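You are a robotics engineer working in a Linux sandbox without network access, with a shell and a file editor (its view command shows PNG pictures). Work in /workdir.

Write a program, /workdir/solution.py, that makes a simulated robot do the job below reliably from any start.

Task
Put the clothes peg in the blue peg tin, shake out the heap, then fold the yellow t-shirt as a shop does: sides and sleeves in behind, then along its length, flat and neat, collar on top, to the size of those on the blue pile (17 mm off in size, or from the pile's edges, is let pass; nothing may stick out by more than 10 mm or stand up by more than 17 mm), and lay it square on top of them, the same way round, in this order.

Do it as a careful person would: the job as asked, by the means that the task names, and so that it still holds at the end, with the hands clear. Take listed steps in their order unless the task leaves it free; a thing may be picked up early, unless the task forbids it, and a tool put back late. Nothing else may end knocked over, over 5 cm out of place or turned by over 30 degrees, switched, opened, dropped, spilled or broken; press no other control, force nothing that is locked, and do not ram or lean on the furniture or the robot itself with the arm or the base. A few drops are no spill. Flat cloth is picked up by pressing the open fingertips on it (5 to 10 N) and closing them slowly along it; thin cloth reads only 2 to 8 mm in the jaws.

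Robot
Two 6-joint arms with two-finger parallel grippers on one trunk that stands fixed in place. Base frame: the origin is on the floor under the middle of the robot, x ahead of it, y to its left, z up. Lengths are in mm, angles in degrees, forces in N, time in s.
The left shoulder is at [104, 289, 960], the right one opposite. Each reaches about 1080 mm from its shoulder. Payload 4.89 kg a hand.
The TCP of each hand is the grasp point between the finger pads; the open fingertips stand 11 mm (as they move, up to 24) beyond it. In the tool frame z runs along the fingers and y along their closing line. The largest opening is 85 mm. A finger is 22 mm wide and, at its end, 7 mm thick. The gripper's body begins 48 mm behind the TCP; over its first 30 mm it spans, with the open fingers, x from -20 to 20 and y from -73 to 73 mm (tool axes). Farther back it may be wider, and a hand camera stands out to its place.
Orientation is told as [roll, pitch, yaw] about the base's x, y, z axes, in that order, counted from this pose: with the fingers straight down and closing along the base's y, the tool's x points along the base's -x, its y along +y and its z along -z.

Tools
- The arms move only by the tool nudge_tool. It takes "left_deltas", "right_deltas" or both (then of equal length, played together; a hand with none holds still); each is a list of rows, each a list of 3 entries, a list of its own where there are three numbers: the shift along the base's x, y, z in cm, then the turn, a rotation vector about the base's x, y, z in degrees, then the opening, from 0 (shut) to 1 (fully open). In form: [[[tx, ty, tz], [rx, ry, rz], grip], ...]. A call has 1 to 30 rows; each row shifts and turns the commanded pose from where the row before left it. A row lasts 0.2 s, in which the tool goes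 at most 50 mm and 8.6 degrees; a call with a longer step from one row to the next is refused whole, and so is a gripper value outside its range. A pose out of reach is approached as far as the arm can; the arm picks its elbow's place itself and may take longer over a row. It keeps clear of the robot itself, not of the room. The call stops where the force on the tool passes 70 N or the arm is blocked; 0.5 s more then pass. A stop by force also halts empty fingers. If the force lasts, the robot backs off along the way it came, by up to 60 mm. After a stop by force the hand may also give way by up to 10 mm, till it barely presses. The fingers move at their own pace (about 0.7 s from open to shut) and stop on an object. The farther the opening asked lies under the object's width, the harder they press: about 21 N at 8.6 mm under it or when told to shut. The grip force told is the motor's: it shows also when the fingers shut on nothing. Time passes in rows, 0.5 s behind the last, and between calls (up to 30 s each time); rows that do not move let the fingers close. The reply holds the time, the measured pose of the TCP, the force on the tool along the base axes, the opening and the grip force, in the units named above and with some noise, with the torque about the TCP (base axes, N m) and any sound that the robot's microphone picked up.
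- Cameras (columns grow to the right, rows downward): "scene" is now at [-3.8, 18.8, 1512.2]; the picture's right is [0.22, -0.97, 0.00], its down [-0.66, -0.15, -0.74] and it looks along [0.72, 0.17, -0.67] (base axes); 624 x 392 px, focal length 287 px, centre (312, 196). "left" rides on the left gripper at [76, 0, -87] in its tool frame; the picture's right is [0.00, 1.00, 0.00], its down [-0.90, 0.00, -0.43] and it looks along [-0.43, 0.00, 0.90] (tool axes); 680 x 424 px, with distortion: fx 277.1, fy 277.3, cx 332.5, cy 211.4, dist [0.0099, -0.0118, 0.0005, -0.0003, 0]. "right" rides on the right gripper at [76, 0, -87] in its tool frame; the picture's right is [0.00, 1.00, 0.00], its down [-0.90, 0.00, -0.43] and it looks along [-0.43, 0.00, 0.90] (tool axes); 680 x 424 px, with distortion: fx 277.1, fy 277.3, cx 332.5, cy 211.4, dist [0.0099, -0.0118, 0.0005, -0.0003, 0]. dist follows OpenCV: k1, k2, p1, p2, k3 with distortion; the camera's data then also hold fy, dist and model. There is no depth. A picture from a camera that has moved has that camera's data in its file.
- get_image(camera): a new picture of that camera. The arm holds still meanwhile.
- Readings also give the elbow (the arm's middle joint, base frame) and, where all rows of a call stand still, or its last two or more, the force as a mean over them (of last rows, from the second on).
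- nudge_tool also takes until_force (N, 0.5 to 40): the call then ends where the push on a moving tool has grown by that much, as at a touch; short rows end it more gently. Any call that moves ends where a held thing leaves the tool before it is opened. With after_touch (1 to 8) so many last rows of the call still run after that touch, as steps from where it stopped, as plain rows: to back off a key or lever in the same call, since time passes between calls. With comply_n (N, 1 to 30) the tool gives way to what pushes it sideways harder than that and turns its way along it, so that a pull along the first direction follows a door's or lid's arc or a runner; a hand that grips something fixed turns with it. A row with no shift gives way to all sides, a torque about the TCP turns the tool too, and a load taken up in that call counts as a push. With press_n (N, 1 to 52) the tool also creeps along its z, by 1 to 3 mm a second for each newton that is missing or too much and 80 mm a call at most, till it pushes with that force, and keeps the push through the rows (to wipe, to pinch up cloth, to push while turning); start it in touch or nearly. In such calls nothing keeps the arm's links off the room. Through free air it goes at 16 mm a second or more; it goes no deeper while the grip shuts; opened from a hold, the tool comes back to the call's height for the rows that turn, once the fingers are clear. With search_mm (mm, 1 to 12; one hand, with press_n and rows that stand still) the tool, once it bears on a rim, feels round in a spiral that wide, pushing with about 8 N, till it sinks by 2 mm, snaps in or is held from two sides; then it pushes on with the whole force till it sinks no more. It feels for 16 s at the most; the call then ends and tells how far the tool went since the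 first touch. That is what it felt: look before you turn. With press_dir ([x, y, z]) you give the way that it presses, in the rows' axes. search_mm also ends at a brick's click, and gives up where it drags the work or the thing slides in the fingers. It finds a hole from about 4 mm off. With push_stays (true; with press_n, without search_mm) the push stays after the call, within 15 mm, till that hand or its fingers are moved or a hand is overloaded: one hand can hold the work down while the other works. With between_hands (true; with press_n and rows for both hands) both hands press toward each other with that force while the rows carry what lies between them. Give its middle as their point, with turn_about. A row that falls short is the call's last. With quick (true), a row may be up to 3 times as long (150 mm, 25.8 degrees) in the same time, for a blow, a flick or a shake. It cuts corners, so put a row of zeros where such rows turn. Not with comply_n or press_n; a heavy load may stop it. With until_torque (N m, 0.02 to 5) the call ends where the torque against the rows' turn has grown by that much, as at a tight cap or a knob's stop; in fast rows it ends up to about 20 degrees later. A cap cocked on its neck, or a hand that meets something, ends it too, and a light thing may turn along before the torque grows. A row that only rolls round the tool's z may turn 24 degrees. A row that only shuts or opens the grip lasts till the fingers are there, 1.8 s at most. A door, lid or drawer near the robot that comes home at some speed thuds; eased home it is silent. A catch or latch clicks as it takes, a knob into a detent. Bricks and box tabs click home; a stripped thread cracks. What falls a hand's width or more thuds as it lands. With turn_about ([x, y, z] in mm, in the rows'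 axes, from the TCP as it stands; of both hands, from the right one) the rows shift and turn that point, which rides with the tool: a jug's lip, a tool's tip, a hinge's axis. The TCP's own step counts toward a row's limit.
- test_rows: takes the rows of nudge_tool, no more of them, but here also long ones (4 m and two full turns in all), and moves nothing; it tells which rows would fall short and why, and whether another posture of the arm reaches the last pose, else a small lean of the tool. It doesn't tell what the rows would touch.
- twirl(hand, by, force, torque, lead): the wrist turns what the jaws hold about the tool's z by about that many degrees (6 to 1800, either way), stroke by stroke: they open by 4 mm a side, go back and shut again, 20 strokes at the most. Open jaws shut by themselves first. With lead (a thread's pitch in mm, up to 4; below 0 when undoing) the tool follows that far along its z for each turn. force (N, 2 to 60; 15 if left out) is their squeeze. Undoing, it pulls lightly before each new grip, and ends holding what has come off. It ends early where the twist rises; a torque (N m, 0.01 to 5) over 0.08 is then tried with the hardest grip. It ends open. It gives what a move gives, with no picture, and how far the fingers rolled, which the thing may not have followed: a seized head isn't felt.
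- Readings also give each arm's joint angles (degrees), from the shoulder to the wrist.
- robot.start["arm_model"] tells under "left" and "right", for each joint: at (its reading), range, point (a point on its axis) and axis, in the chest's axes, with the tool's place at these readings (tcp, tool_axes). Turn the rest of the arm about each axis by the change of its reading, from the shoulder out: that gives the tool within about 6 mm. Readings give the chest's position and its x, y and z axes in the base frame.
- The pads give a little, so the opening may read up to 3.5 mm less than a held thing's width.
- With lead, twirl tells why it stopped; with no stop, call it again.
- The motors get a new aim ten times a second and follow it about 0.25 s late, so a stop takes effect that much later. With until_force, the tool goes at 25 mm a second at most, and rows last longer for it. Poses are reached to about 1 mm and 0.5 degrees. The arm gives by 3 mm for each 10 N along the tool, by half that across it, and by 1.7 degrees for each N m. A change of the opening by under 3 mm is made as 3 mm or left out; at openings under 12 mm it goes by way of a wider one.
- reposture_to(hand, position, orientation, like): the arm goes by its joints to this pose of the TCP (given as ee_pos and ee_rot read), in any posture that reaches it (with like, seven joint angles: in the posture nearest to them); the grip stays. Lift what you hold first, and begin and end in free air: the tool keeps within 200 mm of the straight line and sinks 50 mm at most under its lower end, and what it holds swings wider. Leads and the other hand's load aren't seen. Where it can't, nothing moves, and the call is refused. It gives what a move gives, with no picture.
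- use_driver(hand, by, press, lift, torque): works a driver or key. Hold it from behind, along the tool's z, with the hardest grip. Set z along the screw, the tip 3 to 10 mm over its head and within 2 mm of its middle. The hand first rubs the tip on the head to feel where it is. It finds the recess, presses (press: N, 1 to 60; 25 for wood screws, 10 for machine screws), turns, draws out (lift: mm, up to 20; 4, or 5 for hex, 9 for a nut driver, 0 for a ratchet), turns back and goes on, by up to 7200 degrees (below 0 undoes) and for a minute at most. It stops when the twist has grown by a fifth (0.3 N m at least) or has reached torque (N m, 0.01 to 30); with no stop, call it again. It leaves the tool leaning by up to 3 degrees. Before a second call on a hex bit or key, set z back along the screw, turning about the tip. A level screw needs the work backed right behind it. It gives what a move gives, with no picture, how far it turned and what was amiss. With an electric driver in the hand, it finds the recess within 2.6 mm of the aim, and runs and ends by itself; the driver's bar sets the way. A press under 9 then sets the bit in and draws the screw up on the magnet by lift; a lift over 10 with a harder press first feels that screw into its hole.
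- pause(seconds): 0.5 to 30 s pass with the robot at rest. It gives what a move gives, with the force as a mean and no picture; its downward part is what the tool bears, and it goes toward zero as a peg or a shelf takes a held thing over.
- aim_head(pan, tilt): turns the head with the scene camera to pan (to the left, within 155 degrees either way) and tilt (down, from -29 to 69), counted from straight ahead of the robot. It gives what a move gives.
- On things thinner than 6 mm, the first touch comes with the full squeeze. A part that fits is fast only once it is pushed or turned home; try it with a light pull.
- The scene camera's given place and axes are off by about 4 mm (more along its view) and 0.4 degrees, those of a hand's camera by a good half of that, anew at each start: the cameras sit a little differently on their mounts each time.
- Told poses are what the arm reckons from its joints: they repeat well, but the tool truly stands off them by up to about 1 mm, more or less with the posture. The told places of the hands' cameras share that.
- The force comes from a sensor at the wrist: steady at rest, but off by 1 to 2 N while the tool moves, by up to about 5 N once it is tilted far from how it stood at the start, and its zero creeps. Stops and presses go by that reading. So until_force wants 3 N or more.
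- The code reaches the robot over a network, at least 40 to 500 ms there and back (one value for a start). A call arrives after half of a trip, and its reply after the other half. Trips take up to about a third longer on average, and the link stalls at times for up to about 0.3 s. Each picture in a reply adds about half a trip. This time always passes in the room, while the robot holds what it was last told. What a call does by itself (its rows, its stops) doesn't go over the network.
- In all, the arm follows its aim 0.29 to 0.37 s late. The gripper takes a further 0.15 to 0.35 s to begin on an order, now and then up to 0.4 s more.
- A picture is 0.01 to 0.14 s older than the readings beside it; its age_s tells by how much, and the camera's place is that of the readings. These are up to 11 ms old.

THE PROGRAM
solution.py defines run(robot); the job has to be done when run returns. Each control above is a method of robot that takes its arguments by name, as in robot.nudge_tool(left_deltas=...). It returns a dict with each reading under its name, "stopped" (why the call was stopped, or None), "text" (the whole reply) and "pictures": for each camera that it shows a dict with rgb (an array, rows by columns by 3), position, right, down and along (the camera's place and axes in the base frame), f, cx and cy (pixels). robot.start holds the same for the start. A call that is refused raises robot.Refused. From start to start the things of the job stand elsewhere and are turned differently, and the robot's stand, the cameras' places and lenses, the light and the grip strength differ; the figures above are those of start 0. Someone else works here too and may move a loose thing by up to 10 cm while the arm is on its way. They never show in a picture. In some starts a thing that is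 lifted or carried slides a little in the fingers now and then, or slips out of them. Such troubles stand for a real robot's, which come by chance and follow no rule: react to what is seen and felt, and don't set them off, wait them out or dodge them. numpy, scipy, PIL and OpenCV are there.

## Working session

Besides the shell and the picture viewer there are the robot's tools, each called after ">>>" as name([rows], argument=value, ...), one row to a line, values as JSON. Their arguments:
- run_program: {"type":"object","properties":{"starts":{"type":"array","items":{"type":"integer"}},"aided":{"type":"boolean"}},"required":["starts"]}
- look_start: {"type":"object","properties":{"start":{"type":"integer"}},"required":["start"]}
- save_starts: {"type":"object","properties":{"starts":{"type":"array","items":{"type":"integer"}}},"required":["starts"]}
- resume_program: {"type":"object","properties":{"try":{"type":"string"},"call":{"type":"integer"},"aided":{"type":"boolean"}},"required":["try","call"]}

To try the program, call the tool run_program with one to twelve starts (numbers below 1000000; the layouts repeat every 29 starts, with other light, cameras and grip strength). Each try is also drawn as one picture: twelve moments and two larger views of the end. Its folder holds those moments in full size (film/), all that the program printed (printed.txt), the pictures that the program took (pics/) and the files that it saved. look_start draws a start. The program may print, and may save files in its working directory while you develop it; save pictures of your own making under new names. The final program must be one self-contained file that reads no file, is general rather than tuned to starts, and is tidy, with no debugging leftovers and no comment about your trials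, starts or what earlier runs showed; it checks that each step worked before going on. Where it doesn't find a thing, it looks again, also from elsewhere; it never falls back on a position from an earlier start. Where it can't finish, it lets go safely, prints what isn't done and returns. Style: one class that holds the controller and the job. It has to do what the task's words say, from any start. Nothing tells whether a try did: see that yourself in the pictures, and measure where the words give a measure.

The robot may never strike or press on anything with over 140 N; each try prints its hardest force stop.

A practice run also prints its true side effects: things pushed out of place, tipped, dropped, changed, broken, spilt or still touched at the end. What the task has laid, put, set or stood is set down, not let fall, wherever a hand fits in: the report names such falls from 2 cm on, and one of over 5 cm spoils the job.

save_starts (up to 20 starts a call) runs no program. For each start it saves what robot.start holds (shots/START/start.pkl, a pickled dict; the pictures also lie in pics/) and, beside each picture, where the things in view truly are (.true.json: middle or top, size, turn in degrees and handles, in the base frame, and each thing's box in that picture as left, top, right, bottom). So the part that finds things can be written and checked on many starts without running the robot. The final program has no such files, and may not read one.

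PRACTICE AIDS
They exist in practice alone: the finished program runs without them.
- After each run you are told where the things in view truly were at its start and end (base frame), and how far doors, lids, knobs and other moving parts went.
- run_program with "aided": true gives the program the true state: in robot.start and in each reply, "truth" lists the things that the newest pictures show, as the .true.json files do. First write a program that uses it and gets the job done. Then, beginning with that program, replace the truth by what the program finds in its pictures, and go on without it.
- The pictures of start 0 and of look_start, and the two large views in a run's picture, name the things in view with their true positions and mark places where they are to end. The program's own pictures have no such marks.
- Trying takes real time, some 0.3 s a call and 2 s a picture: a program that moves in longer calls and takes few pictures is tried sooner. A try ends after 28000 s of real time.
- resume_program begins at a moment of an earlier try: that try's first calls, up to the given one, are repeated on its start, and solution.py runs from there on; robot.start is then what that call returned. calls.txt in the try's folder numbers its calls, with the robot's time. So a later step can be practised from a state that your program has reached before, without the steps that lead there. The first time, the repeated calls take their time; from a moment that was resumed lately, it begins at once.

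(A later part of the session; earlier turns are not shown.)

```bash
cd /workdir && wc -l dev/src.py && sed -n 1,420p dev/src.py
```

```text
1241 dev/src.py
"""Put the peg in its tin, shake out the t-shirt, fold it as a shop does and lay it on the pile.

Lengths are in mm and angles in degrees. A hand's pose is six numbers: the place of its shut
fingertips, its yaw, and the horizontal vector by which it leans from the vertical. A place on the
shirt is (u, v): u sideways from its middle, v down from the corners of its neck.
"""
import cv2
import numpy as np
from scipy import ndimage
from scipy.spatial.transform import Rotation

HANDS = ('left', 'right')
SIDE = {'left': 1, 'right': -1}
OTHER = {'left': 'right', 'right': 'left'}
DOWN = np.diag([-1., 1., -1.])
UP = np.array([0., 0., 1.])
TIP = 24.                 # shut fingertips beyond the TCP
SPAN = 85.                # largest opening
REACH_MARGIN = 20.
ARM_GAP = 14.
WALL = -640.              # y of the wall at the table's right end
LEAN_STEPS = np.array([(0, 0, 0, 0, x, y) for x in (0, -1, 1) for y in (0, -1, 1)], float)

# The map of the table top that the pictures are laid on.
CELL = 2.
ORIGIN = np.array([500., -640.])
GRID = np.stack(np.meshgrid(ORIGIN[0] + CELL * np.arange(340), ORIGIN[1] + CELL * np.arange(670), indexing='ij'), -1)

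# Half the outline of the spread shirt, from the middle of the neck round to the hem.
NECK, SHOULDER, CUFF_TOP, CUFF_LOW, ARMPIT, HEM = np.array(
    [(52, 0), (137, 42), (251, 113), (196, 197), (157, 182), (154, 430)], float)
HALF_OUTLINE = np.array([(0, 15), (28, 11), NECK, (62, 9), SHOULDER, CUFF_TOP, CUFF_LOW, ARMPIT, HEM])
OUTLINE = np.vstack([HALF_OUTLINE, HALF_OUTLINE[:0:-1] * (-1, 1)])
PRINT = np.array([6., 137.])
WIDTH, LENGTH = 189., 229.      # of a folded shirt
FOLD = 90.                      # u of the side folds, which bulge to that width
PILE_HEIGHT = 42.
OVERHANG = 52.                  # of the collar beyond the table's edge, where it is gripped
FUSSY_TIME, GIVE_UP_TIME = 1200., 1800.     # s: till the first, a flaw is reason to start over


def unit(vector):
    vector = np.asarray(vector, float)
    return vector / max(np.linalg.norm(vector), 1e-9)


def heading(angle):
    return np.array([np.cos(np.radians(angle)), np.sin(np.radians(angle))])


def angle_of(vector):
    return float(np.degrees(np.arctan2(vector[1], vector[0])))


def wrap(angle):
    return (angle + 180) % 360 - 180


def tool_axes(poses):
    """The tool's axes, as columns, for each pose."""
    poses = np.atleast_2d(poses)
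    zero = np.zeros(len(poses))
    lean = Rotation.from_rotvec(np.c_[-poses[:, 5], poses[:, 4], zero], degrees=True)
    return (lean * Rotation.from_rotvec(np.c_[zero, zero, poses[:, 3]], degrees=True)).as_matrix() @ DOWN


def to_table(frame, uv):
    """Shirt places on the table; a frame is the neck's place and the way that the collar points."""
    return frame[:2] + np.asarray(uv, float) @ np.array([heading(frame[2] + 90), -heading(frame[2])])


def to_shirt(frame, xy):
    return (np.asarray(xy, float) - frame[:2]) @ np.array([heading(frame[2] + 90), -heading(frame[2])]).T


def sample(image, xy):
    """A map's values at places on the table."""
    index = (np.asarray(xy, float) - ORIGIN) / CELL
    values = ndimage.map_coordinates(image.astype(np.float32), index.reshape(-1, 2).T, order=1, mode='nearest')
    return values.reshape(index.shape[:-1])


def project(picture, points):
    """Pixel columns and rows of points in the base frame."""
    rays = np.asarray(points, float) - picture['position']
    depth = np.maximum(rays @ picture['along'], 1e-3)
    x, y = rays @ picture['right'] / depth, rays @ picture['down'] / depth
    if 'dist' in picture:
        k1, k2, p1, p2, k3 = picture['dist']
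        r2 = np.minimum(x * x + y * y, 2.5)
        scale = 1 + r2 * (k1 + r2 * (k2 + r2 * k3))
        x, y = (x * scale + 2 * p1 * x * y + p2 * (r2 + 2 * x * x),
                y * scale + p1 * (r2 + 2 * y * y) + 2 * p2 * x * y)
    return picture['cx'] + picture['f'] * x, picture['cy'] + picture.get('fy', picture['f']) * y


def lay_on_map(picture, image, height, grid=GRID):
    """An image of this picture laid on a map at a height, and where the open fingers leave it free."""
    column, row = project(picture, np.dstack([grid, np.full(grid.shape[:2], height)]))
    seen = (column > 1) & (column < image.shape[1] - 2) & (row > 1) & (row < image.shape[0] - 2)
    x, y = np.abs(column - picture['cx']) / picture['f'], (row - picture['cy']) / picture['f']
    seen &= ~((y > 0.12) & (x > 0.30) & (x < 0.56 + 1.45 * np.maximum(y - 0.2, 0)) | (y > 0.56))
    return cv2.remap(image.astype(np.float32), column.astype(np.float32), row.astype(np.float32), cv2.INTER_LINEAR), seen


def shirt_masks(picture):
    """The pixels of the shirt, and those of the green print on its front."""
    red, green, blue = np.moveaxis(cv2.GaussianBlur(picture['rgb'], (0, 0), 0.7).astype(np.float32) + 1, -1, 0)
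    red = np.where(red > 245, np.maximum(red, green / 0.85), red)      # a bright picture clips the red first
    yellow = (blue < 0.5 * red) & (green > 0.58 * red) & (green < 0.97 * red) & (red > 25) & (blue < 0.6 * green)
    leafy = (green > 0.97 * red) & (blue < 0.68 * green) & (green > 18)
    mask = cv2.morphologyEx((yellow | leafy & (green > 1.2 * red)).astype(np.uint8), cv2.MORPH_OPEN, np.ones((2, 2), np.uint8))
    mask = cv2.morphologyEx(mask, cv2.MORPH_CLOSE, np.ones((3, 3), np.uint8))
    count, labels = cv2.connectedComponents(mask)
    area = np.bincount(labels[yellow], minlength=count)
    area[0] = 0
    mask = np.isin(labels, np.flatnonzero(area > max(40, 0.15 * area.max())))
    holes, count = ndimage.label(ndimage.binary_fill_holes(mask) & ~mask)
    for hole in range(1, count + 1):
        inside = holes == hole
        if inside.sum() < 30 or np.median(green[inside] / red[inside]) > 1.3 or leafy[inside].mean() > 0.5:
            mask |= inside
    return mask, mask & (green > 1.1 * red)


def relief(pictures, grid, heights):
    """The cloth's height over a fine grid, from the match of its grain in two pictures, and where that is sure."""
    layers = []
    for picture in pictures:
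        cloth, motif = shirt_masks(picture)
        plain = cloth & ~ndimage.binary_dilation(motif, iterations=7)
        shade = np.log(picture['rgb'] @ (0.55, 0.45, 0.) + 8)
        grain = (cv2.GaussianBlur(shade, (0, 0), 0.7) - cv2.GaussianBlur(shade, (0, 0), 3)) * ndimage.binary_erosion(plain)
        layers.append(np.dstack([grain / np.sqrt(cv2.GaussianBlur(grain ** 2, (0, 0), 3) + 1e-5), plain]))
    matches = []
    for height in heights:
        (first, first_seen), (second, second_seen) = (lay_on_map(*view, height, grid) for view in zip(pictures, layers))
        shared, *powers = (cv2.GaussianBlur(a[..., 0] * b[..., 0], (0, 0), 4.5) for a, b in ((first, second), (first, first), (second, second)))
        matches.append(shared / np.sqrt(np.prod(powers, 0) + 0.02) * first_seen * second_seen * first[..., 1] * second[..., 1])
    matches = ndimage.gaussian_filter1d(matches, 0.7, axis=0)
    surface = heights[matches.argmax(0)]
    smooth = ndimage.maximum_filter(surface, 3) - ndimage.minimum_filter(surface, 3) < 5
    labels, _ = ndimage.label(smooth & (matches.max(0) > 0.42))
    return surface, (labels > 0) & (np.bincount(labels.ravel())[labels] > 300)


def largest(mask):
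    labels, count = ndimage.label(mask)
    return labels == 1 + np.argmax(np.bincount(labels.ravel())[1:]) if count else mask


def area_of(mask):
    return mask.sum() * CELL ** 2


def signed_distance(mask):
    """Distance from a map's edge, below zero inside."""
    mask = mask.astype(np.uint8)
    outside = cv2.distanceTransform(1 - mask, cv2.DIST_L2, cv2.DIST_MASK_PRECISE)
    inside = cv2.distanceTransform(mask, cv2.DIST_L2, cv2.DIST_MASK_PRECISE)
    return CELL * (outside - inside + mask - 0.5)


def rim(polygon, step=6.):
    """Points along a polygon, with their outward normals."""
    points, normals = [], []
    for start, end in zip(polygon, np.roll(polygon, -1, 0)):
        count = max(1, round(np.linalg.norm(end - start) / step))
        along = unit(end - start)
        points.append(start + (np.arange(count)[:, None] + 0.5) / count * (end - start))
        normals.append(np.tile([along[1], -along[0]], (count, 1)))
    return np.concatenate(points), np.concatenate(normals)


RIM, RIM_NORMALS = rim(OUTLINE)
COLLAR_WEIGHTS = (RIM[:, 1] < 100) * np.select([np.abs(RIM[:, 0]) < 75, np.abs(RIM[:, 0]) < 150], [2.5, 1.], 0.5)
SHOULDER_WEIGHTS = COLLAR_WEIGHTS * (np.abs(RIM[:, 0]) < 135)


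def refine_frame(distance, frame, weights):
    """Move the outline onto the map's edge; gives the frame and the share of the outline that fits."""
    points, normals, weights = RIM[weights > 0], RIM_NORMALS[weights > 0], weights[weights > 0]
    for scale in (14, 10, 8, 6, 4, 4, 3):
        places = to_table(frame, points)
        outward = to_table(frame, normals) - frame[:2]
        miss = sample(distance, places)
        arm = places - places.mean(0)
        slopes = np.c_[outward, arm[:, 0] * outward[:, 1] - arm[:, 1] * outward[:, 0]]
        trust = weights / (1 + (miss / scale) ** 2) ** 2
        step = np.linalg.solve(slopes.T @ (trust[:, None] * slopes) + np.diag([.3, .3, 3e3]), -slopes.T @ (trust * miss))
        lever = frame[:2] - places.mean(0)
        frame = frame + [step[0] - step[2] * lever[1], step[1] + step[2] * lever[0], np.degrees(step[2])]
    miss = sample(distance, to_table(frame, points))
    return frame, float(weights @ np.exp(-(miss / 4.5) ** 2) / weights.sum())


def find_frame(mask, weights):
    """Search the whole map for the weighted part of the outline; gives the best frame and its score."""
    points, normals, share = RIM[weights > 0], RIM_NORMALS[weights > 0], weights[weights > 0] / weights.sum()
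    chest = np.array([(u, v) for u in range(-120, 121, 20) for v in (55, 75)], float)
    probes = np.concatenate([points - 6 * normals, points + 6 * normals, points + 14 * normals, chest])
    votes = np.concatenate([share, -share / 2, -share / 2, np.full(len(chest), 0.5 / len(chest))])
    coarse = cv2.resize(mask.astype(np.float32), None, fx=0.5, fy=0.5, interpolation=cv2.INTER_AREA)
    cells = np.argwhere(coarse > 0)
    low, high = cells.min(0), cells.max(0) + 1
    coarse = np.pad(coarse[low[0]:high[0], low[1]:high[1]], 15)
    middle, guesses = points.mean(0), []
    for angle in range(-180, 180, 4):
        turned = np.array([0., 0., angle])
        offsets = np.round(to_table(turned, probes - middle) / (2 * CELL)).astype(int)
        radius = np.abs(offsets).max()
        kernel = np.zeros((2 * radius + 1, 2 * radius + 1), np.float32)
        np.add.at(kernel, tuple((offsets + radius).T), votes)
        response = cv2.filter2D(coarse, -1, kernel, borderType=cv2.BORDER_CONSTANT)
        best = np.unravel_index(response.argmax(), response.shape)
        place = ORIGIN + CELL / 2 + 2 * CELL * (low - 15 + best) - to_table(turned, middle)
        guesses.append((response[best], np.array([*place, angle])))
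    distance, found = signed_distance(mask), []
    for _, guess in sorted(guesses, key=lambda entry: -entry[0])[:8]:
        frame, score = refine_frame(distance, guess, weights)
        found.append((frame, score * float(sample(mask, to_table(frame, chest)).mean())))
    return max(found, key=lambda entry: entry[1])


def find_hem(mask):
    """The corners of the edge that looks most like the hem, anticlockwise round the cloth, and its misfit."""
    smooth = cv2.resize(cv2.GaussianBlur(mask.astype(np.float32), (0, 0), 0.8), None, fx=2, fy=2) > 0.5
    border = max(cv2.findContours(smooth.astype(np.uint8), cv2.RETR_EXTERNAL, cv2.CHAIN_APPROX_NONE)[0], key=len)
    border = ndimage.gaussian_filter1d(ORIGIN + CELL / 2 * (border[:, 0, ::-1] - 0.5), 2, axis=0, mode='wrap')
    run = np.cumsum(np.linalg.norm(border - np.roll(border, 1, 0), axis=1))
    border = np.c_[tuple(np.interp(np.arange(0, run[-1], 2.), run, column) for column in border.T)]
    before, after = border - np.roll(border, 12, 0), np.roll(border, -12, 0) - border
    bend = wrap(np.degrees(np.arctan2(after[:, 1], after[:, 0]) - np.arctan2(before[:, 1], before[:, 0])))
    corners = np.flatnonzero((bend > 40) & (bend == ndimage.maximum_filter1d(bend, 15, mode='wrap')))
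    best = None, np.inf
    for first in corners:
        ahead = np.roll(border, -first, 0)
        for count in (corners - first) % len(border):
            chord = np.linalg.norm(ahead[count] - ahead[0])
            if not 200 < chord < 335 or 2 * count > 1.3 * chord or len(border) < count + 100:
                continue
            local = to_shirt(np.array([*ahead[0], angle_of(ahead[count] - ahead[0]) - 90]), ahead)
            skews = np.abs(local[-40:, 0]).mean(), np.abs(local[count:count + 40, 0] - chord).mean()
            misfit = local[:count, 1].std() + min(skews) / 4 + max(skews) / 16 + abs(chord - 2 * HEM[0]) / 22
            if misfit < best[1]:
                best = ahead[[0, count]], float(misfit)
    return best


def edge_along(mask, start, way, reach):
    """How far from a place on the cloth its edge lies in a direction."""
    steps = np.arange(0., reach, 0.5)
    outside = sample(mask, start + steps[:, None] * way) < 0.5
    return float(steps[np.argmax(outside)]) if outside.any() else float(reach)


def side_edge(cloth, frame, side, stations):
    """Where the cloth ends on one side of its middle line, at places along it."""
    return np.array([side * edge_along(cloth, to_table(frame, (0, v)), side * heading(frame[2] + 90), 300) for v in stations])


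def end_edge(cloth, frame, end, stations):
    """Where the cloth ends toward the collar (-1) or away from it (1), at places across it."""
    return np.array([150 + end * edge_along(cloth, to_table(frame, (u, 150)), -end * heading(frame[2]), 330) for u in stations])


def centred(frame, stations, middles):
    """The frame shifted and turned onto the line through these middles of the cloth."""
    slope, offset = np.polyfit(stations, middles, 1)
    return np.array([*to_table(frame, (offset, 0)), frame[2] - np.degrees(np.arctan(slope))])


def left_by_drag(frame, goal, length, hold):
    """How far off its goal a packet stays when only this place on it is drawn there. Pushing crumples, and counts extra."""
    middle = to_table(frame, (0, length / 2))
    arm, pull = to_table(frame, hold) - middle, to_table(goal, hold) - to_table(frame, hold)
    swing = np.array([-arm[1], arm[0]]) / (0.4 * length)
    shift = np.linalg.solve(np.eye(2) + np.outer(swing, swing), pull)
    misses = to_table(goal, (0, length / 2)) - middle - shift, 0.4 * length * np.radians(wrap(goal[2] - frame[2])) - swing @ shift
    return np.linalg.norm(misses[0]) + abs(misses[1]) + 1.5 * max(-pull @ unit(arm), 0)


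def within_corner(mask, corner):
    """The place for a pinch in a corner of the cloth."""
    return corner + 27 * unit(GRID[mask & (np.linalg.norm(GRID - corner, axis=-1) < 45)].mean(0) - corner)


def box_of(mask):
    """Middle, width, length and direction of the length of the least rectangle round a map."""
    middle, size, angle = cv2.minAreaRect(GRID[mask].astype(np.float32))
    if size[0] > size[1]:
        return np.array(middle), size[1] + CELL / 2, size[0] + CELL / 2, angle
    return np.array(middle), size[0] + CELL / 2, size[1] + CELL / 2, angle + 90


class ShirtFolder:
    """The controller of both arms and the job that they do."""

    HANG = np.array([780., 80., 1430.])      # where one hand holds up the shirt
    PINCH_GRIP = 0.4
    HOLD = 83.                               # how far below its collar the folded shirt is carried
    BOTH_HALVES = 4.6                        # least opening of jaws that hold all its layers
    VEER = 0.045                             # how far the drawn strip veers to the right, for each mm
    SPLAY = 12.                              # how far the hands lean outward meanwhile

    def __init__(self, robot):
        self.robot = robot
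        self.reading = robot.start
        chest = np.array(robot.start['chest position'], float)
        self.base = {hand: chest + robot.start['arm_model'][hand]['point'][0] for hand in HANDS}
        self.pose = {hand: self.measured(hand, 0.) for hand in HANDS}
        self.grip = {hand: min(1., round(self.opening(hand) / SPAN, 1)) for hand in HANDS}
        self.holding = set()
        self.table = 740.
        self.edge = -np.inf       # x of the table's near edge, once it is seen
        self.pile = None
        self.tried = []           # the holds that have spread the shirt so far
        self.flaws = []

    # ------------------------------------------------------------------ the arms

    def opening(self, hand):
        return self.reading[hand + '_opening']

    def force(self, hand):
        return np.array(self.reading[hand + '_wrist_force'], float)

    def measured(self, hand, near_yaw):
        """The hand's pose as the newest reading tells it."""
        axes = Rotation.from_euler('xyz', self.reading[hand + '_ee_rot'], degrees=True).as_matrix() @ DOWN
        lean = -unit(axes[:2, 2]) * np.degrees(np.arccos(np.clip(-axes[2, 2], -1, 1)))
        upright = Rotation.from_rotvec([lean[1], -lean[0], 0], degrees=True).as_matrix() @ axes
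        yaw = near_yaw + wrap(angle_of(upright[:2, 1]) - 90 - near_yaw)
        return np.array([*(self.reading[hand + '_ee_pos'] + TIP * axes[:, 2]), yaw, *lean])

    def balls(self, hand, poses, grip):
        """Centres and radii of balls that cover fingers (the first four), hand, wrist, elbow and forearm, and the room left to move."""
        poses = np.atleast_2d(poses)
        axes = tool_axes(poses)
        outer = poses[:, :3] - (TIP + 242) * axes[:, :, 2] - self.base[hand]
        radius = np.maximum(np.hypot(outer[:, 0], outer[:, 1]), 135)
        swivel = np.arctan2(outer[:, 1], outer[:, 0]) + SIDE[hand] * np.arcsin(134 / radius)
        across = np.c_[-np.sin(swivel), np.cos(swivel), 0 * swivel]
        link = np.cross(axes[:, :, 2], across)
        link /= np.linalg.norm(link, axis=1, keepdims=True)
        inner = outer - 100 * link
        end = inner + SIDE[hand] * 134 * across
        length = np.linalg.norm(end, axis=1, keepdims=True)
        bend = np.arccos(np.clip((392 ** 2 + length ** 2 - 425 ** 2) / (2 * 392 * length), -1, 1))
        forearm = (np.cross(end, across) * np.sin(bend) - end * np.cos(bend)) / length
        elbow = inner + 392 * forearm
        wrist = (np.degrees(np.arctan2((np.cross(forearm, link) * across).sum(1), (forearm * link).sum(1))) + 40) % 360 - 40
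        arm = np.stack([(outer + inner) / 2, inner, (inner + end) / 2, elbow] + [end + back * forearm for back in (0, 80, 160, 240)], 1)
        half = grip * SPAN / 2
        fingers = [(0, side * (half + out), -back, 13) for out, back in ((2, 12), (12, 45)) for side in (1, -1)]
        knuckles = [(0, side * (28 + 0.55 * half), -87, 22) for side in (1, -1)]
        housing = [(76, 0, -111, 28), (0, 0, -120, 42), (0, 0, -165, 42), (0, 0, -215, 46), (0, 0, -266, 46), (0, 0, -295, 46)]
        tool = np.array(fingers + knuckles + housing, float)
        centres = np.concatenate([poses[:, None, :3] + np.einsum('mij,nj->mni', axes, tool[:, :3]), arm + self.base[hand]], 1)
        radii = np.append(tool[:, 3], (52, 65, 58, 100, 58, 54, 54, 54))
        return centres, radii, np.min([817 - length[:, 0], 4 * wrist, (centres[..., 1] - radii).min(1) - WALL + 4], 0)

    def clearance(self, poses, grips):
        """The gap between the arms for pairs of poses."""
        (left, left_radii, _), (right, right_radii, _) = (self.balls(hand, poses[hand], grips[hand]) for hand in HANDS)
        gaps = np.linalg.norm(left[:, :, None] - right[:, None], axis=-1) - left_radii[:, None] - right_radii
        return gaps.min((1, 2))

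    def beyond_pile(self, places):
        return (np.abs(to_shirt(self.pile, places)) - (WIDTH / 2, LENGTH / 2)).max(-1)

    def floor(self, places, margin):
        """The height of what lies under these places, or within a margin of them: the pile, the table or nothing."""
        height = self.table * (places[..., 0] + margin > self.edge)
        if self.pile is None:
            return height
        return height + PILE_HEIGHT * (self.beyond_pile(places) < margin)

    def on_floor(self, place, above):
        return np.array([*place, max(self.floor(place, 15.), self.table) + above])

    def homeward(self, hand, place):
        return unit(self.base[hand][:2] - place[:2])

    def eased(self, wishes, bends, grips):
        """Poses near the wished ones, leaned until they are in reach, off the table and apart; None if there are none."""
        poses = {hand: np.append(wishes[hand][:4], wishes[hand][4:] + bends[hand]) for hand in wishes}
        for size in (8., 2.):
            for _ in range(20):
                trials, costs, faults, balls = {}, {}, {}, {}
                for hand in HANDS:
                    trials[hand] = poses[hand] + size * LEAN_STEPS if hand in poses else self.pose[hand][None]
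                    balls[hand], radii, spare = self.balls(hand, trials[hand], grips[hand])
                    lowest = (balls[hand][..., 2] - radii - self.floor(balls[hand][..., :2], radii))[:, 4:].min(1)
                    faults[hand] = (hand in poses) * (np.maximum(REACH_MARGIN - spare, 0) + np.maximum(14 - lowest, 0))
                    costs[hand] = ((trials[hand] - wishes.get(hand, trials[hand]))[:, 4:] ** 2).sum(1) / 150
                gaps = np.linalg.norm(balls['left'][:, None, :, None] - balls['right'][None, :, None], axis=-1) - radii - radii[:, None]
                fault = faults['left'][:, None] + faults['right'] + np.maximum(ARM_GAP - gaps.min((2, 3)), 0)
                best = np.unravel_index(np.argmin(costs['left'][:, None] + costs['right'] + 5 * fault), fault.shape)
                poses = {hand: trials[hand][index] for hand, index in zip(HANDS, best) if hand in poses}
                if not any(best):
                    break
        return poses if fault[best] < 6 else None

    def plan(self, ways, step):
        """Poses and grips, row by row, through waypoints that give any of at, by, yaw, lean and grip.

        A lean is a vector, or a number of degrees toward the arm's base.
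        """
        wishes = {hand: self.pose[hand] for hand in ways}
        poses = {hand: [self.pose[hand]] for hand in ways}
        grips = {hand: [self.grip[hand]] for hand in ways}
        for stage in zip(*ways.values()):
            goals, count, grip = {}, 1, dict(self.grip)
            for hand, way in zip(ways, stage):
                goal = goals[hand] = wishes[hand].copy()
                goal[:3] = np.add(way.get('at', goal[:3]), way.get('by', 0.))
                goal[3] = way.get('yaw', goal[3])
                lean = way.get('lean', goal[4:])
                goal[4:] = lean * self.homeward(hand, goal) if np.isscalar(lean) else lean
```

```bash
cd /workdir && sed -n 420,830p dev/src.py
```

```text
                goal[4:] = lean * self.homeward(hand, goal) if np.isscalar(lean) else lean
                grip[hand] = way.get('grip', grips[hand][-1])
                change = goal - wishes[hand]
                count = max(count, int(np.ceil(max(np.linalg.norm(change[:3]) / step, np.linalg.norm(change[3:]) / 7.6))))
            starts = wishes
            for share in np.linspace(0, 1, count + 1)[1:]:
                bends = {hand: (poses[hand][-1] - wishes[hand])[4:] for hand in ways}
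                wishes = {hand: starts[hand] + share * (goals[hand] - starts[hand]) for hand in ways}
                row = wishes
                if any(self.balls(hand, row[hand], 0.)[2] < REACH_MARGIN for hand in ways) or self.clearance({**self.pose, **row}, grip) < ARM_GAP:
                    row = self.eased(wishes, bends, grip)
                if row is None:
                    raise RuntimeError('a place is out of reach')
                parts = max(int(max(np.linalg.norm(shift) / 49.5, np.linalg.norm(turn) / 8.4)) + 1
                            for shift, turn in (self.steps([poses[hand][-1], row[hand]]) for hand in ways))
                for hand in ways:
                    poses[hand] += list(np.linspace(poses[hand][-1], row[hand], parts + 1)[1:])
                    grips[hand] += [grip[hand]] * parts
        return {hand: np.array(poses[hand]) for hand in ways}, grips

    @staticmethod
    def steps(poses):
        """The shifts of the TCP and the turns between successive poses."""
        poses = np.array(poses)
        axes = tool_axes(poses)
        turns = Rotation.from_matrix(axes[1:] @ axes[:-1].transpose(0, 2, 1)).as_rotvec(degrees=True)
        return np.diff(poses[:, :3] - TIP * axes[:, :, 2], axis=0), turns

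    def send(self, poses, grips, **options):
        """Play planned rows. Gives False where a touch that was asked for ended them."""
        total = len(next(iter(poses.values()))) - 1
        for first in range(0, total, 30):
            last = min(first + 30, total)
            rows = {}
            for hand in poses:
                shifts, turns = self.steps(poses[hand][first:last + 1])
                rows[hand + '_deltas'] = [[(shift / 10).tolist(), turn.tolist(), float(grip)]
                                          for shift, turn, grip in zip(shifts, turns, grips[hand][first + 1:])]
            self.reading = self.robot.nudge_tool(**rows, **options)
            cut = bool(self.reading['stopped']) or 'out of reach' in self.reading['text']
            for hand in poses:
                self.pose[hand] = poses[hand][last].copy()
                found = self.measured(hand, self.pose[hand][3])
                if cut or np.linalg.norm(found[:3] - self.pose[hand][:3]) > 12:
                    self.pose[hand] = found
                elif 'press_n' in options:
                    self.pose[hand][:3] = found[:3] - 0.3 * options['press_n'] * UP
                if not cut:
                    self.grip[hand] = grips[hand][last]
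                if self.grip[hand] > 0:
                    self.holding.discard(hand)
            if any(self.opening(hand) < 0.8 for hand in self.holding):
                raise RuntimeError('something slipped out of the fingers')
            if cut and ('until_force' in options or 'quick' in options):
                return False
            if cut:
                raise RuntimeError('a move was cut short: %s' % (self.reading['stopped'] or 'out of reach'))
        return True

    def move(self, ways, step=48., **options):
        return self.send(*self.plan(ways, step), **options)

    def flick(self, hands, shifts):
        """Quick rows of shifts: across the line between the hands, outward along it, and up."""
        path = np.cumsum([(0, 0, 0)] + shifts, 0)
        angle = self.held_line()[1]
        poses = {hand: self.pose[hand] + np.c_[path[:, :2] @ [heading(angle - 90), SIDE[hand] * heading(angle)], path[:, 2], 0 * path]
                 for hand in hands}
        self.send(poses, {hand: [self.grip[hand]] * len(path) for hand in hands}, quick=True)

    def travel(self, goals, before=(), after=()):
        """Take empty hands to their goals, one after the other where they would meet on the way."""
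        options = [{hand: [goal] for hand, goal in goals.items()}]
        if len(goals) == 2:
            options += [{first: [goals[first], {}], OTHER[first]: [{}, goals[OTHER[first]]]} for first in HANDS]
        for option in options:
            try:
                rows = self.plan({hand: [*before, *ways, *after] for hand, ways in option.items()}, 48.)
            except RuntimeError:
                continue
            return self.send(*rows)
        raise RuntimeError('the hands find no way to their places')

    # ------------------------------------------------------------------ looking

    def picture(self, camera):
        return self.robot.get_image(camera=camera)['pictures'][camera]

    def hover(self, places):
        """Raise the hands, open, over places (x, y, height above the table)."""
        goals = {hand: dict(at=(x, y, self.table + height), yaw=0., lean=(-6., 0.), grip=1.)
                 for hand, (x, y, height) in places.items()}
        low = min(self.pose[hand][2] for hand in places) < self.table + 90
        self.travel(goals, before=[dict(by=25 * UP), dict(by=48 * UP)] if low else [])

    def pictures_from(self, places):
        self.hover(places)
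        return [self.picture(hand) for hand in places]

    def look(self, height, **places):
        """Maps of the shirt and of its print at a height above the table, from the hands' cameras."""
        for places in (places, dict(left=(830, 380, 340), right=(760, -250, 370))):
            cloth, motif, views = 0., 0., 0
            for hand, picture in zip(places, self.pictures_from(places)):
                masks = shirt_masks(picture)
                if masks[0][-45:, 130:-130].sum() > 300:      # the part of the picture that shows the palm
                    self.unhook(hand)
                    raise RuntimeError('the shirt had caught on a hand')
                maps, seen = lay_on_map(picture, np.dstack(masks), self.table + height)
                cloth, motif, views = cloth + seen * maps[..., 0], motif + seen * maps[..., 1], views + seen
            cloth = largest(cloth > 0.55 * np.maximum(views, 1))
            if area_of(cloth) > 8000:
                return cloth, cloth & (motif > 0.5 * views)
        raise RuntimeError('the shirt is not in view')

    def find_edge(self):
        """See where the table's near edge runs."""
        for place in ((660, -60, 370), (620, -150, 330)):
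            picture = self.pictures_from({'right': place})[0]
            colours, seen = lay_on_map(picture, picture['rgb'], self.table)
            band = np.abs(GRID[0, :, 1] - place[1]) < 300
            profile, seen = np.median(colours[:90, band], 1), seen[:90, band].all(1)
            change = np.abs(profile[2:] - profile[:-2]).sum(1) * seen[:-2]
            change[change < change.max() / 2] = 0
            rows = np.flatnonzero((change > 0) & (np.abs(np.arange(len(change)) - change.argmax()) < 3))
            if change.max() > 30:
                self.edge = float(np.average(GRID[rows + 1, 0, 0], weights=change[rows]))
                return
        raise RuntimeError('the edge of the table is not in view')

    def tints(self, picture, height):
        """Maps of what is much bluer than the table, of what is browner, and of what is so if the picture is too bright."""
        colours, seen = lay_on_map(picture, cv2.GaussianBlur(picture['rgb'], (0, 0), 0.6), height)
        on_table = seen & (np.abs(GRID[..., 1]) < 620) & (GRID[..., 0] > 610)
        red, green, blue = np.moveaxis((colours + 2) / (np.median(colours[on_table], 0) + 2), -1, 0)
        return (seen & (blue > 1.45 * red), on_table & (red > 1.17 * green) & (red > 1.3 * blue),
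                on_table & (red > 1.04 * green) & (red > 1.22 * blue))

    @staticmethod
    def boxes(mask, widths, lengths):
        """The parts of a map whose rectangles have a width and a length in these ranges."""
        labels, _ = ndimage.label(mask)
        parts = (labels == label for label in np.flatnonzero(np.bincount(labels.ravel()) > 60) if label)
        found = ((part, box_of(part)) for part in parts)
        return [(part, box) for part, box in found if widths[0] < box[1] < widths[1] and lengths[0] < box[2] < lengths[1]]

    # ------------------------------------------------------------------ the peg

    def see_peg_and_tin(self, picture):
        """The rectangles of the peg and of the tin, each None where the picture does not show it."""
        tins = self.boxes(self.tints(picture, self.table + 26)[0], (75, 120), (105, 150))
        tin = max(tins, key=lambda entry: entry[0].sum())[1] if tins else None
        pegs = [box for brown in self.tints(picture, self.table + 8)[1:]
                for _, box in self.boxes(ndimage.binary_closing(brown, np.ones((3, 3)), 2), (9, 25), (58, 84))]
        peg = min(pegs, key=lambda box: abs(box[1] - 17) + abs(box[2] - 73)) if pegs else None
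        return peg, tin

    def find_peg_and_tin(self):
        for place in ((860, 470, 260), (800, 400, 370), (700, 480, 300), (800, 250, 300)):
            peg, tin = self.see_peg_and_tin(self.pictures_from({'left': place})[0])
            if peg is not None and tin is not None:
                return peg, tin
        raise RuntimeError('the peg or its tin is not in view')

    def stow_peg(self):
        """Set the peg down in the tin, until a look shows it there."""
        for _ in range(6):
            peg, tin = self.find_peg_and_tin()
            offset = np.abs(to_shirt(np.array([*tin[0], tin[3]]), peg[0]))
            if offset[0] < tin[1] / 2 - 8 and offset[1] < tin[2] / 2 - 8:
                return
            try:
                if self.take_peg(peg):
                    self.set_peg_down(tin)
            except RuntimeError:
                self.let_go()
        raise RuntimeError('the peg did not get into the tin')

    def take_peg(self, peg):
        for _ in range(3):
            yaw = wrap(2 * peg[3]) / 2
            self.move({'left': [dict(at=(*peg[0], self.table + 70), yaw=yaw, lean=0, grip=1.)]})
            before, peg = peg, self.see_peg_and_tin(self.picture('left'))[0]
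            if peg is None:
                return False
            if np.linalg.norm(peg[0] - before[0]) < 12:
                break
        yaw += wrap(2 * (peg[3] - yaw)) / 2
        self.move({'left': [dict(at=(*peg[0], self.table + 45), yaw=yaw, grip=0.34), dict(by=-28 * UP)]})
        if self.move({'left': [dict(by=-30 * UP)]}, step=4., until_force=4.) or self.pose['left'][2] > self.table + 5:
            return False
        self.move({'left': [dict(by=4.5 * UP), dict(grip=0.)]})
        if not 8 < self.opening('left') < 24:
            self.move({'left': [dict(grip=0.34)]})
            return False
        self.holding.add('left')
        return True

    def set_peg_down(self, tin):
        yaw = self.pose['left'][3]
        self.move({'left': [dict(by=70 * UP), dict(at=(*tin[0], self.table + 110), yaw=yaw + wrap(2 * (tin[3] - yaw)) / 2)]})
        self.move({'left': [dict(at=(*tin[0], self.table + 45))]})
        self.move({'left': [dict(by=-48 * UP)]}, step=4., until_force=4.)
        self.move({'left': [dict(by=2 * UP), dict(grip=0.34)]})

    # ------------------------------------------------------------------ the pile

    def over_pile(self):
        return self.pile[0] - 75, self.pile[1], 310

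    def find_pile(self):
        """See the frame of the pile, at its middle."""
        for place in ([] if self.pile is None else [self.over_pile()]) + [(740, -290, 350), (700, -200, 370), (700, -420, 370)]:
            blue = self.tints(self.pictures_from({'right': place})[0], self.table + 36)[0]
            found = self.boxes(ndimage.binary_opening(blue, iterations=2), (160, 230), (200, 280))
            if found:
                part, (middle, _, _, angle) = found[0]
                ends = [edge_along(part, middle, side * heading(angle), 160) for side in (1, -1)]
                angle = wrap(angle + 180 * (ends[1] < ends[0]))
                self.pile = np.array([*(middle + 7.5 * heading(angle)), angle])
                return
        raise RuntimeError('the blue pile is not in view')

    # ------------------------------------------------------------------ pinching and carrying cloth

    def pinch_poses(self, hand, place, across, spin, strictness, lean):
        """Poses that put both fingertips on a place, with their costs; they should close along `across`."""
        swivel, tilt = (grid.ravel() for grid in np.meshgrid(np.arange(-180., 180., 15.), np.arange(-48., 49., 4.)))
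        azimuth = angle_of(-self.homeward(hand, place))
        yaw = azimuth + wrap(across - 90 + swivel - azimuth)
        ahead = heading(yaw).T
        edge = -9 * np.clip(tilt / 6, -1, 1)
        poses = np.c_[place[:2] + (edge * np.cos(np.radians(tilt)))[:, None] * ahead,
                      place[2] + 9 * np.abs(np.sin(np.radians(tilt))), yaw, tilt[:, None] * ahead]
        centres, radii, spare = self.balls(hand, poses, self.PINCH_GRIP)
        good = ((centres[:, 4:, 2] - radii[4:]).min(1) > place[2] + 18) & (spare > REACH_MARGIN + 3)
        good &= (np.abs(yaw - azimuth) < 150) & (np.abs(yaw + spin - azimuth) < 135)
        costs = (strictness * np.abs(wrap(2 * swivel)) / 2 + 0.6 * np.linalg.norm(poses[:, 4:] - lean, axis=1)
                 + 0.04 * np.abs(yaw - self.pose[hand][3]) + 0.04 * np.abs(yaw + spin - azimuth))
        order = [index for index in np.argsort(costs) if good[index]][:45]
        return poses[order], costs[order]

    def choose_pinch(self, places, across, spin=0., strictness=1., grip=PINCH_GRIP, lean=(0., 0.)):
        """The best poses for one hand or both at these places, or None."""
        found = {hand: self.pinch_poses(hand, np.asarray(places[hand], float), across, spin, strictness, lean) for hand in places}
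        if any(len(found[hand][1]) == 0 or places[hand][0] < self.edge + 16 for hand in places):
            return None
        if len(found) == 1:
            return {hand: poses[0] for hand, (poses, _) in found.items()}
        left, right = (index.ravel() for index in np.indices([len(found[hand][1]) for hand in HANDS]))
        pairs = {'left': found['left'][0][left], 'right': found['right'][0][right]}
        gaps = self.clearance(pairs, dict.fromkeys(HANDS, grip))
        costs = found['left'][1][left] + found['right'][1][right] + np.maximum(30 - gaps, 0) + 1e4 * (gaps < 16)
        best = np.argmin(costs)
        return {hand: pairs[hand][best] for hand in HANDS} if costs[best] < 1e4 else None

    def pinch(self, poses, grip=PINCH_GRIP, wanted=0.8):
        """Press the open fingertips on the cloth and close them along it; once more where they hold less than wanted."""
        if poses is None:
            raise RuntimeError('the cloth is out of reach')
        self.travel({hand: dict(at=pose[:3] + 55 * UP, yaw=pose[3], lean=pose[4:], grip=grip) for hand, pose in poses.items()},
                    after=[dict(by=-40 * UP), dict(by=-10 * UP), dict(by=(2.6 - 16 * grip) * UP)])
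        self.move({hand: [{}, {}, dict(grip=0.)] for hand in poses}, press_n=7., press_dir=[0., 0., -1.])
        shallow = [hand for hand in poses if self.opening(hand) < wanted]
        if shallow:
            self.move({hand: [dict(by=5 * UP), dict(grip=grip), {}, {}, dict(at=poses[hand][:3] + UP)] for hand in shallow})
            self.move({hand: [{}, {}, dict(grip=0.)] for hand in shallow}, press_n=9., press_dir=[0., 0., -1.])
        if any(self.opening(hand) < 0.8 for hand in poses):
            raise RuntimeError('the fingers caught no cloth')
        self.holding |= set(poses)

    def held_line(self):
        """The middle between the hands, the direction from the right to the left one and their distance."""
        left, right = (self.pose[hand][:3] for hand in HANDS)
        return (left + right) / 2, 90 + wrap(angle_of(left - right) - 90), float(np.linalg.norm(left - right))

    def carry_ways(self, stations, splay):
        """Waypoints that take what both hands hold through stations of middle, direction, distance and lean."""
        middle, start, distance = self.held_line()
        state = np.array([*middle, start, distance])
        ways = {hand: [] for hand in HANDS}
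        for middle, angle, distance, lean in stations:
            goal = np.array([*middle, angle, distance])
            for state in np.linspace(state, goal, 2 + int(abs(goal[3] - state[3]) / 16.1))[1:]:
                for hand in HANDS:
                    place = state[:3] + np.append(SIDE[hand] * state[4] / 2 * heading(state[3]), 0)
                    leaning = lean * self.homeward(hand, place) if np.isscalar(lean) else lean
                    ways[hand].append(dict(at=place, yaw=self.pose[hand][3] + state[3] - start, lean=leaning + splay * SIDE[hand] * heading(state[3])))
        return ways

    def carry(self, stations, step=48., then=(), splay=0.):
        self.move({hand: [*way, *then] for hand, way in self.carry_ways(stations, splay).items()}, step)

    def lay_down(self, end, way, angle, distance, length, drag):
        """Lay the hanging cloth on the table, drawing it along `way` until the hands are at `end`."""
        run = length + drag
        profile = ((run, length + 25), (run, length + 5), (run - 35, length - 20), (0.45 * run, 0.5 * length), (25, 42), (0, 20))
        self.carry([((*(end - back * heading(way)), self.table + up), angle, distance, 10.) for back, up in profile], 36., [dict(grip=0.45)])

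    def grasp_for(self, places, across, angle, strictness):
        """Pinches at two places from which the hands can turn on until their line is at an angle; None if there are none."""
        start = 90 + wrap(angle_of(places['left'] - places['right']) - 90)
        return self.choose_pinch({hand: self.on_floor(places[hand], 1) for hand in HANDS}, across, angle - start, strictness)

    def hang(self, length):
        """Lift the shirt by both hands' pinches until it hangs, and shake it; gives the hands' distance."""
        middle, start, distance = self.held_line()
        self.carry([(middle + 60 * UP, start, distance - 10, 15.),
                    ((790, 140, self.table + length + 45), np.clip(start, 55, 110), distance - 22, length / 10)])
        distance = self.pull_taut(4) - 6
        self.flick(HANDS, [(0, -3, 0), (0, -30, 90), (0, 0, 0), (0, 30, -120), (0, 0, 30), (0, 0, 0), (0, 0, 0)])
        return distance

    def print_faces_head(self):
        """Whether the head sees the print on the shirt that hangs from both hands."""
        picture = self.picture('scene')
        middle, angle, _ = self.held_line()
        corners = [middle + (*(out * heading(angle)), -down) for out in (-90, 90) for down in (20, 330)]
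        columns, rows = (np.round(index).astype(int) for index in project(picture, corners))
        return shirt_masks(picture)[1][rows.min():rows.max(), columns.min():columns.max()].sum() > 15

    def lay_out(self, places, across, length, strictness, swap):
        """Shake the shirt by two places at one end, and lay it along the table's edge, face up.

        The left hand takes the left or farther place. Swapping the hands turns the shirt end for end.
        """
        places = sorted(places, key=lambda place: -place @ (0.6, 1))
        poses = swap and self.grasp_for(dict(zip(HANDS, places[::-1])), across, 0., strictness)
        self.pinch(poses or self.grasp_for(dict(zip(HANDS, places)), across, 0., strictness))
        distance = self.hang(length)
        side = -1 if self.print_faces_head() else 1
        self.lay_down(np.array([795., 180 + side * (length - 195)]), 90. * side, 0., distance, length, 20.)

    def pull_taut(self, steps):
        """Part the hands until the cloth between them pulls; gives their distance."""
        way = np.append(heading(self.held_line()[1]), 0)
        slack = (self.force('right') - self.force('left')) @ way / 2
        for _ in range(steps):
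            self.move({hand: [dict(by=6 * SIDE[hand] * way)] for hand in HANDS})
            if (self.force('right') - self.force('left')) @ way / 2 - slack > 1.2:
                break
        return self.held_line()[2]

    def let_go(self):
        """Lower whatever the hands still hold onto the middle of the table, and open them."""
        self.holding.clear()
        for attempt in range(3):
            holders = [hand for hand in HANDS if self.grip[hand] == 0 and self.opening(hand) >= 0.8
                       and (self.pose[hand][2] > self.table + 50 or self.pose[hand][0] < self.edge)]
            try:
                if len(holders) == 2 and attempt == 0:
                    self.lay_down(np.array([660., 160.]), 180., 90., min(self.held_line()[2], 440.) - 10, 280., 0.)
                elif holders:
                    self.lay_down_alone(max(holders, key=lambda hand: self.pose[hand][2]))
                break
            except RuntimeError:
                continue
        self.move({hand: [dict(grip=max(self.grip[hand], 0.5))] for hand in HANDS})

    def lay_down_alone(self, hand):
        other = OTHER[hand]
        self.move({other: [dict(grip=max(self.grip[other], 0.5))]})
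        self.hover({other: (620, 130 + 330 * SIDE[other], 330)})
        self.move({hand: [dict(by=max(self.table + 300 - self.pose[hand][2], 0) * UP),
                          dict(at=(880, 130, max(self.pose[hand][2], self.table + 400)), yaw=0., lean=40),
                          dict(at=(700, 130, self.table + 30), lean=15)]})

    def unhook(self, hand):
        """Lay down the shirt that has caught on this open hand, hold it there with the other one, and draw the hand out."""
        self.lay_down_alone(hand)
        self.snap()
        self.move({hand: [dict(by=(-20, 60 * SIDE[hand], 60))]})
        self.pinch(self.choose_pinch({OTHER[hand]: self.on_floor(np.array([820., 130.]), 2)}, 90., strictness=0.2))
        self.snap()
        for grip in (0.6, 0.3, 1.):
            self.move({hand: [dict(grip=grip), dict(by=(-25, 45 * SIDE[hand], 110))]}, step=25.)
            self.snap()

    # ------------------------------------------------------------------ shaking out

    def loose_end(self, cloth):
        """The place on the end that sticks out farthest from the heap, and the way that it points."""
        depth = -signed_distance(cloth)
        core = depth > min(45., 0.7 * depth.max())
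        beyond = signed_distance(core) * cloth * (GRID[..., 0] > self.edge + 28)
        end = GRID[np.unravel_index(np.argmax(beyond), beyond.shape)]
        place = within_corner(cloth, end)
        return place, angle_of(end - place)

    def sideways(self, hand, lean=80.):
        """The hand pointing ahead and inward, nearly level, with its fingers side by side."""
        yaw = -45. * SIDE[hand]
        return dict(yaw=yaw, lean=-lean * heading(yaw))

    def waiting(self, hand):
        return dict(at=self.HANG + (-203, 213 * SIDE[hand], -424), grip=1., **self.sideways(hand))

    def lowest_point(self, hand):
        """The lowest end of the hanging shirt, from its outlines in the head's and this hand's pictures."""
        ranges = [np.arange(low, high, 6.) for low, high in zip(self.HANG[:2] - 150, self.HANG[:2] + (190, 150))]
        voxels = np.stack(np.meshgrid(*ranges, np.arange(self.table + 60, self.HANG[2] - 120, 6.)), -1).reshape(-1, 3)
        for picture in (self.picture('scene'), self.picture(hand)):
            mask = shirt_masks(picture)[0]
            column, row = (np.round(index).astype(int) for index in project(picture, voxels))
            inside = (column >= 0) & (column < mask.shape[1]) & (row >= 0) & (row < mask.shape[0])
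            voxels = voxels[inside][mask[row[inside], column[inside]]]
        if len(voxels) < 30:
            raise RuntimeError('the shirt does not hang from the hand')
        levels = voxels[:, 2] + 0.25 * np.linalg.norm(voxels[:, :2] - self.HANG[:2], axis=1)      # outlines also cross far off the cloth
        low = voxels[levels < np.sort(levels)[2] + 8]
        seed = low[np.argmin(np.linalg.norm(low - np.median(low, 0), axis=1))]
```

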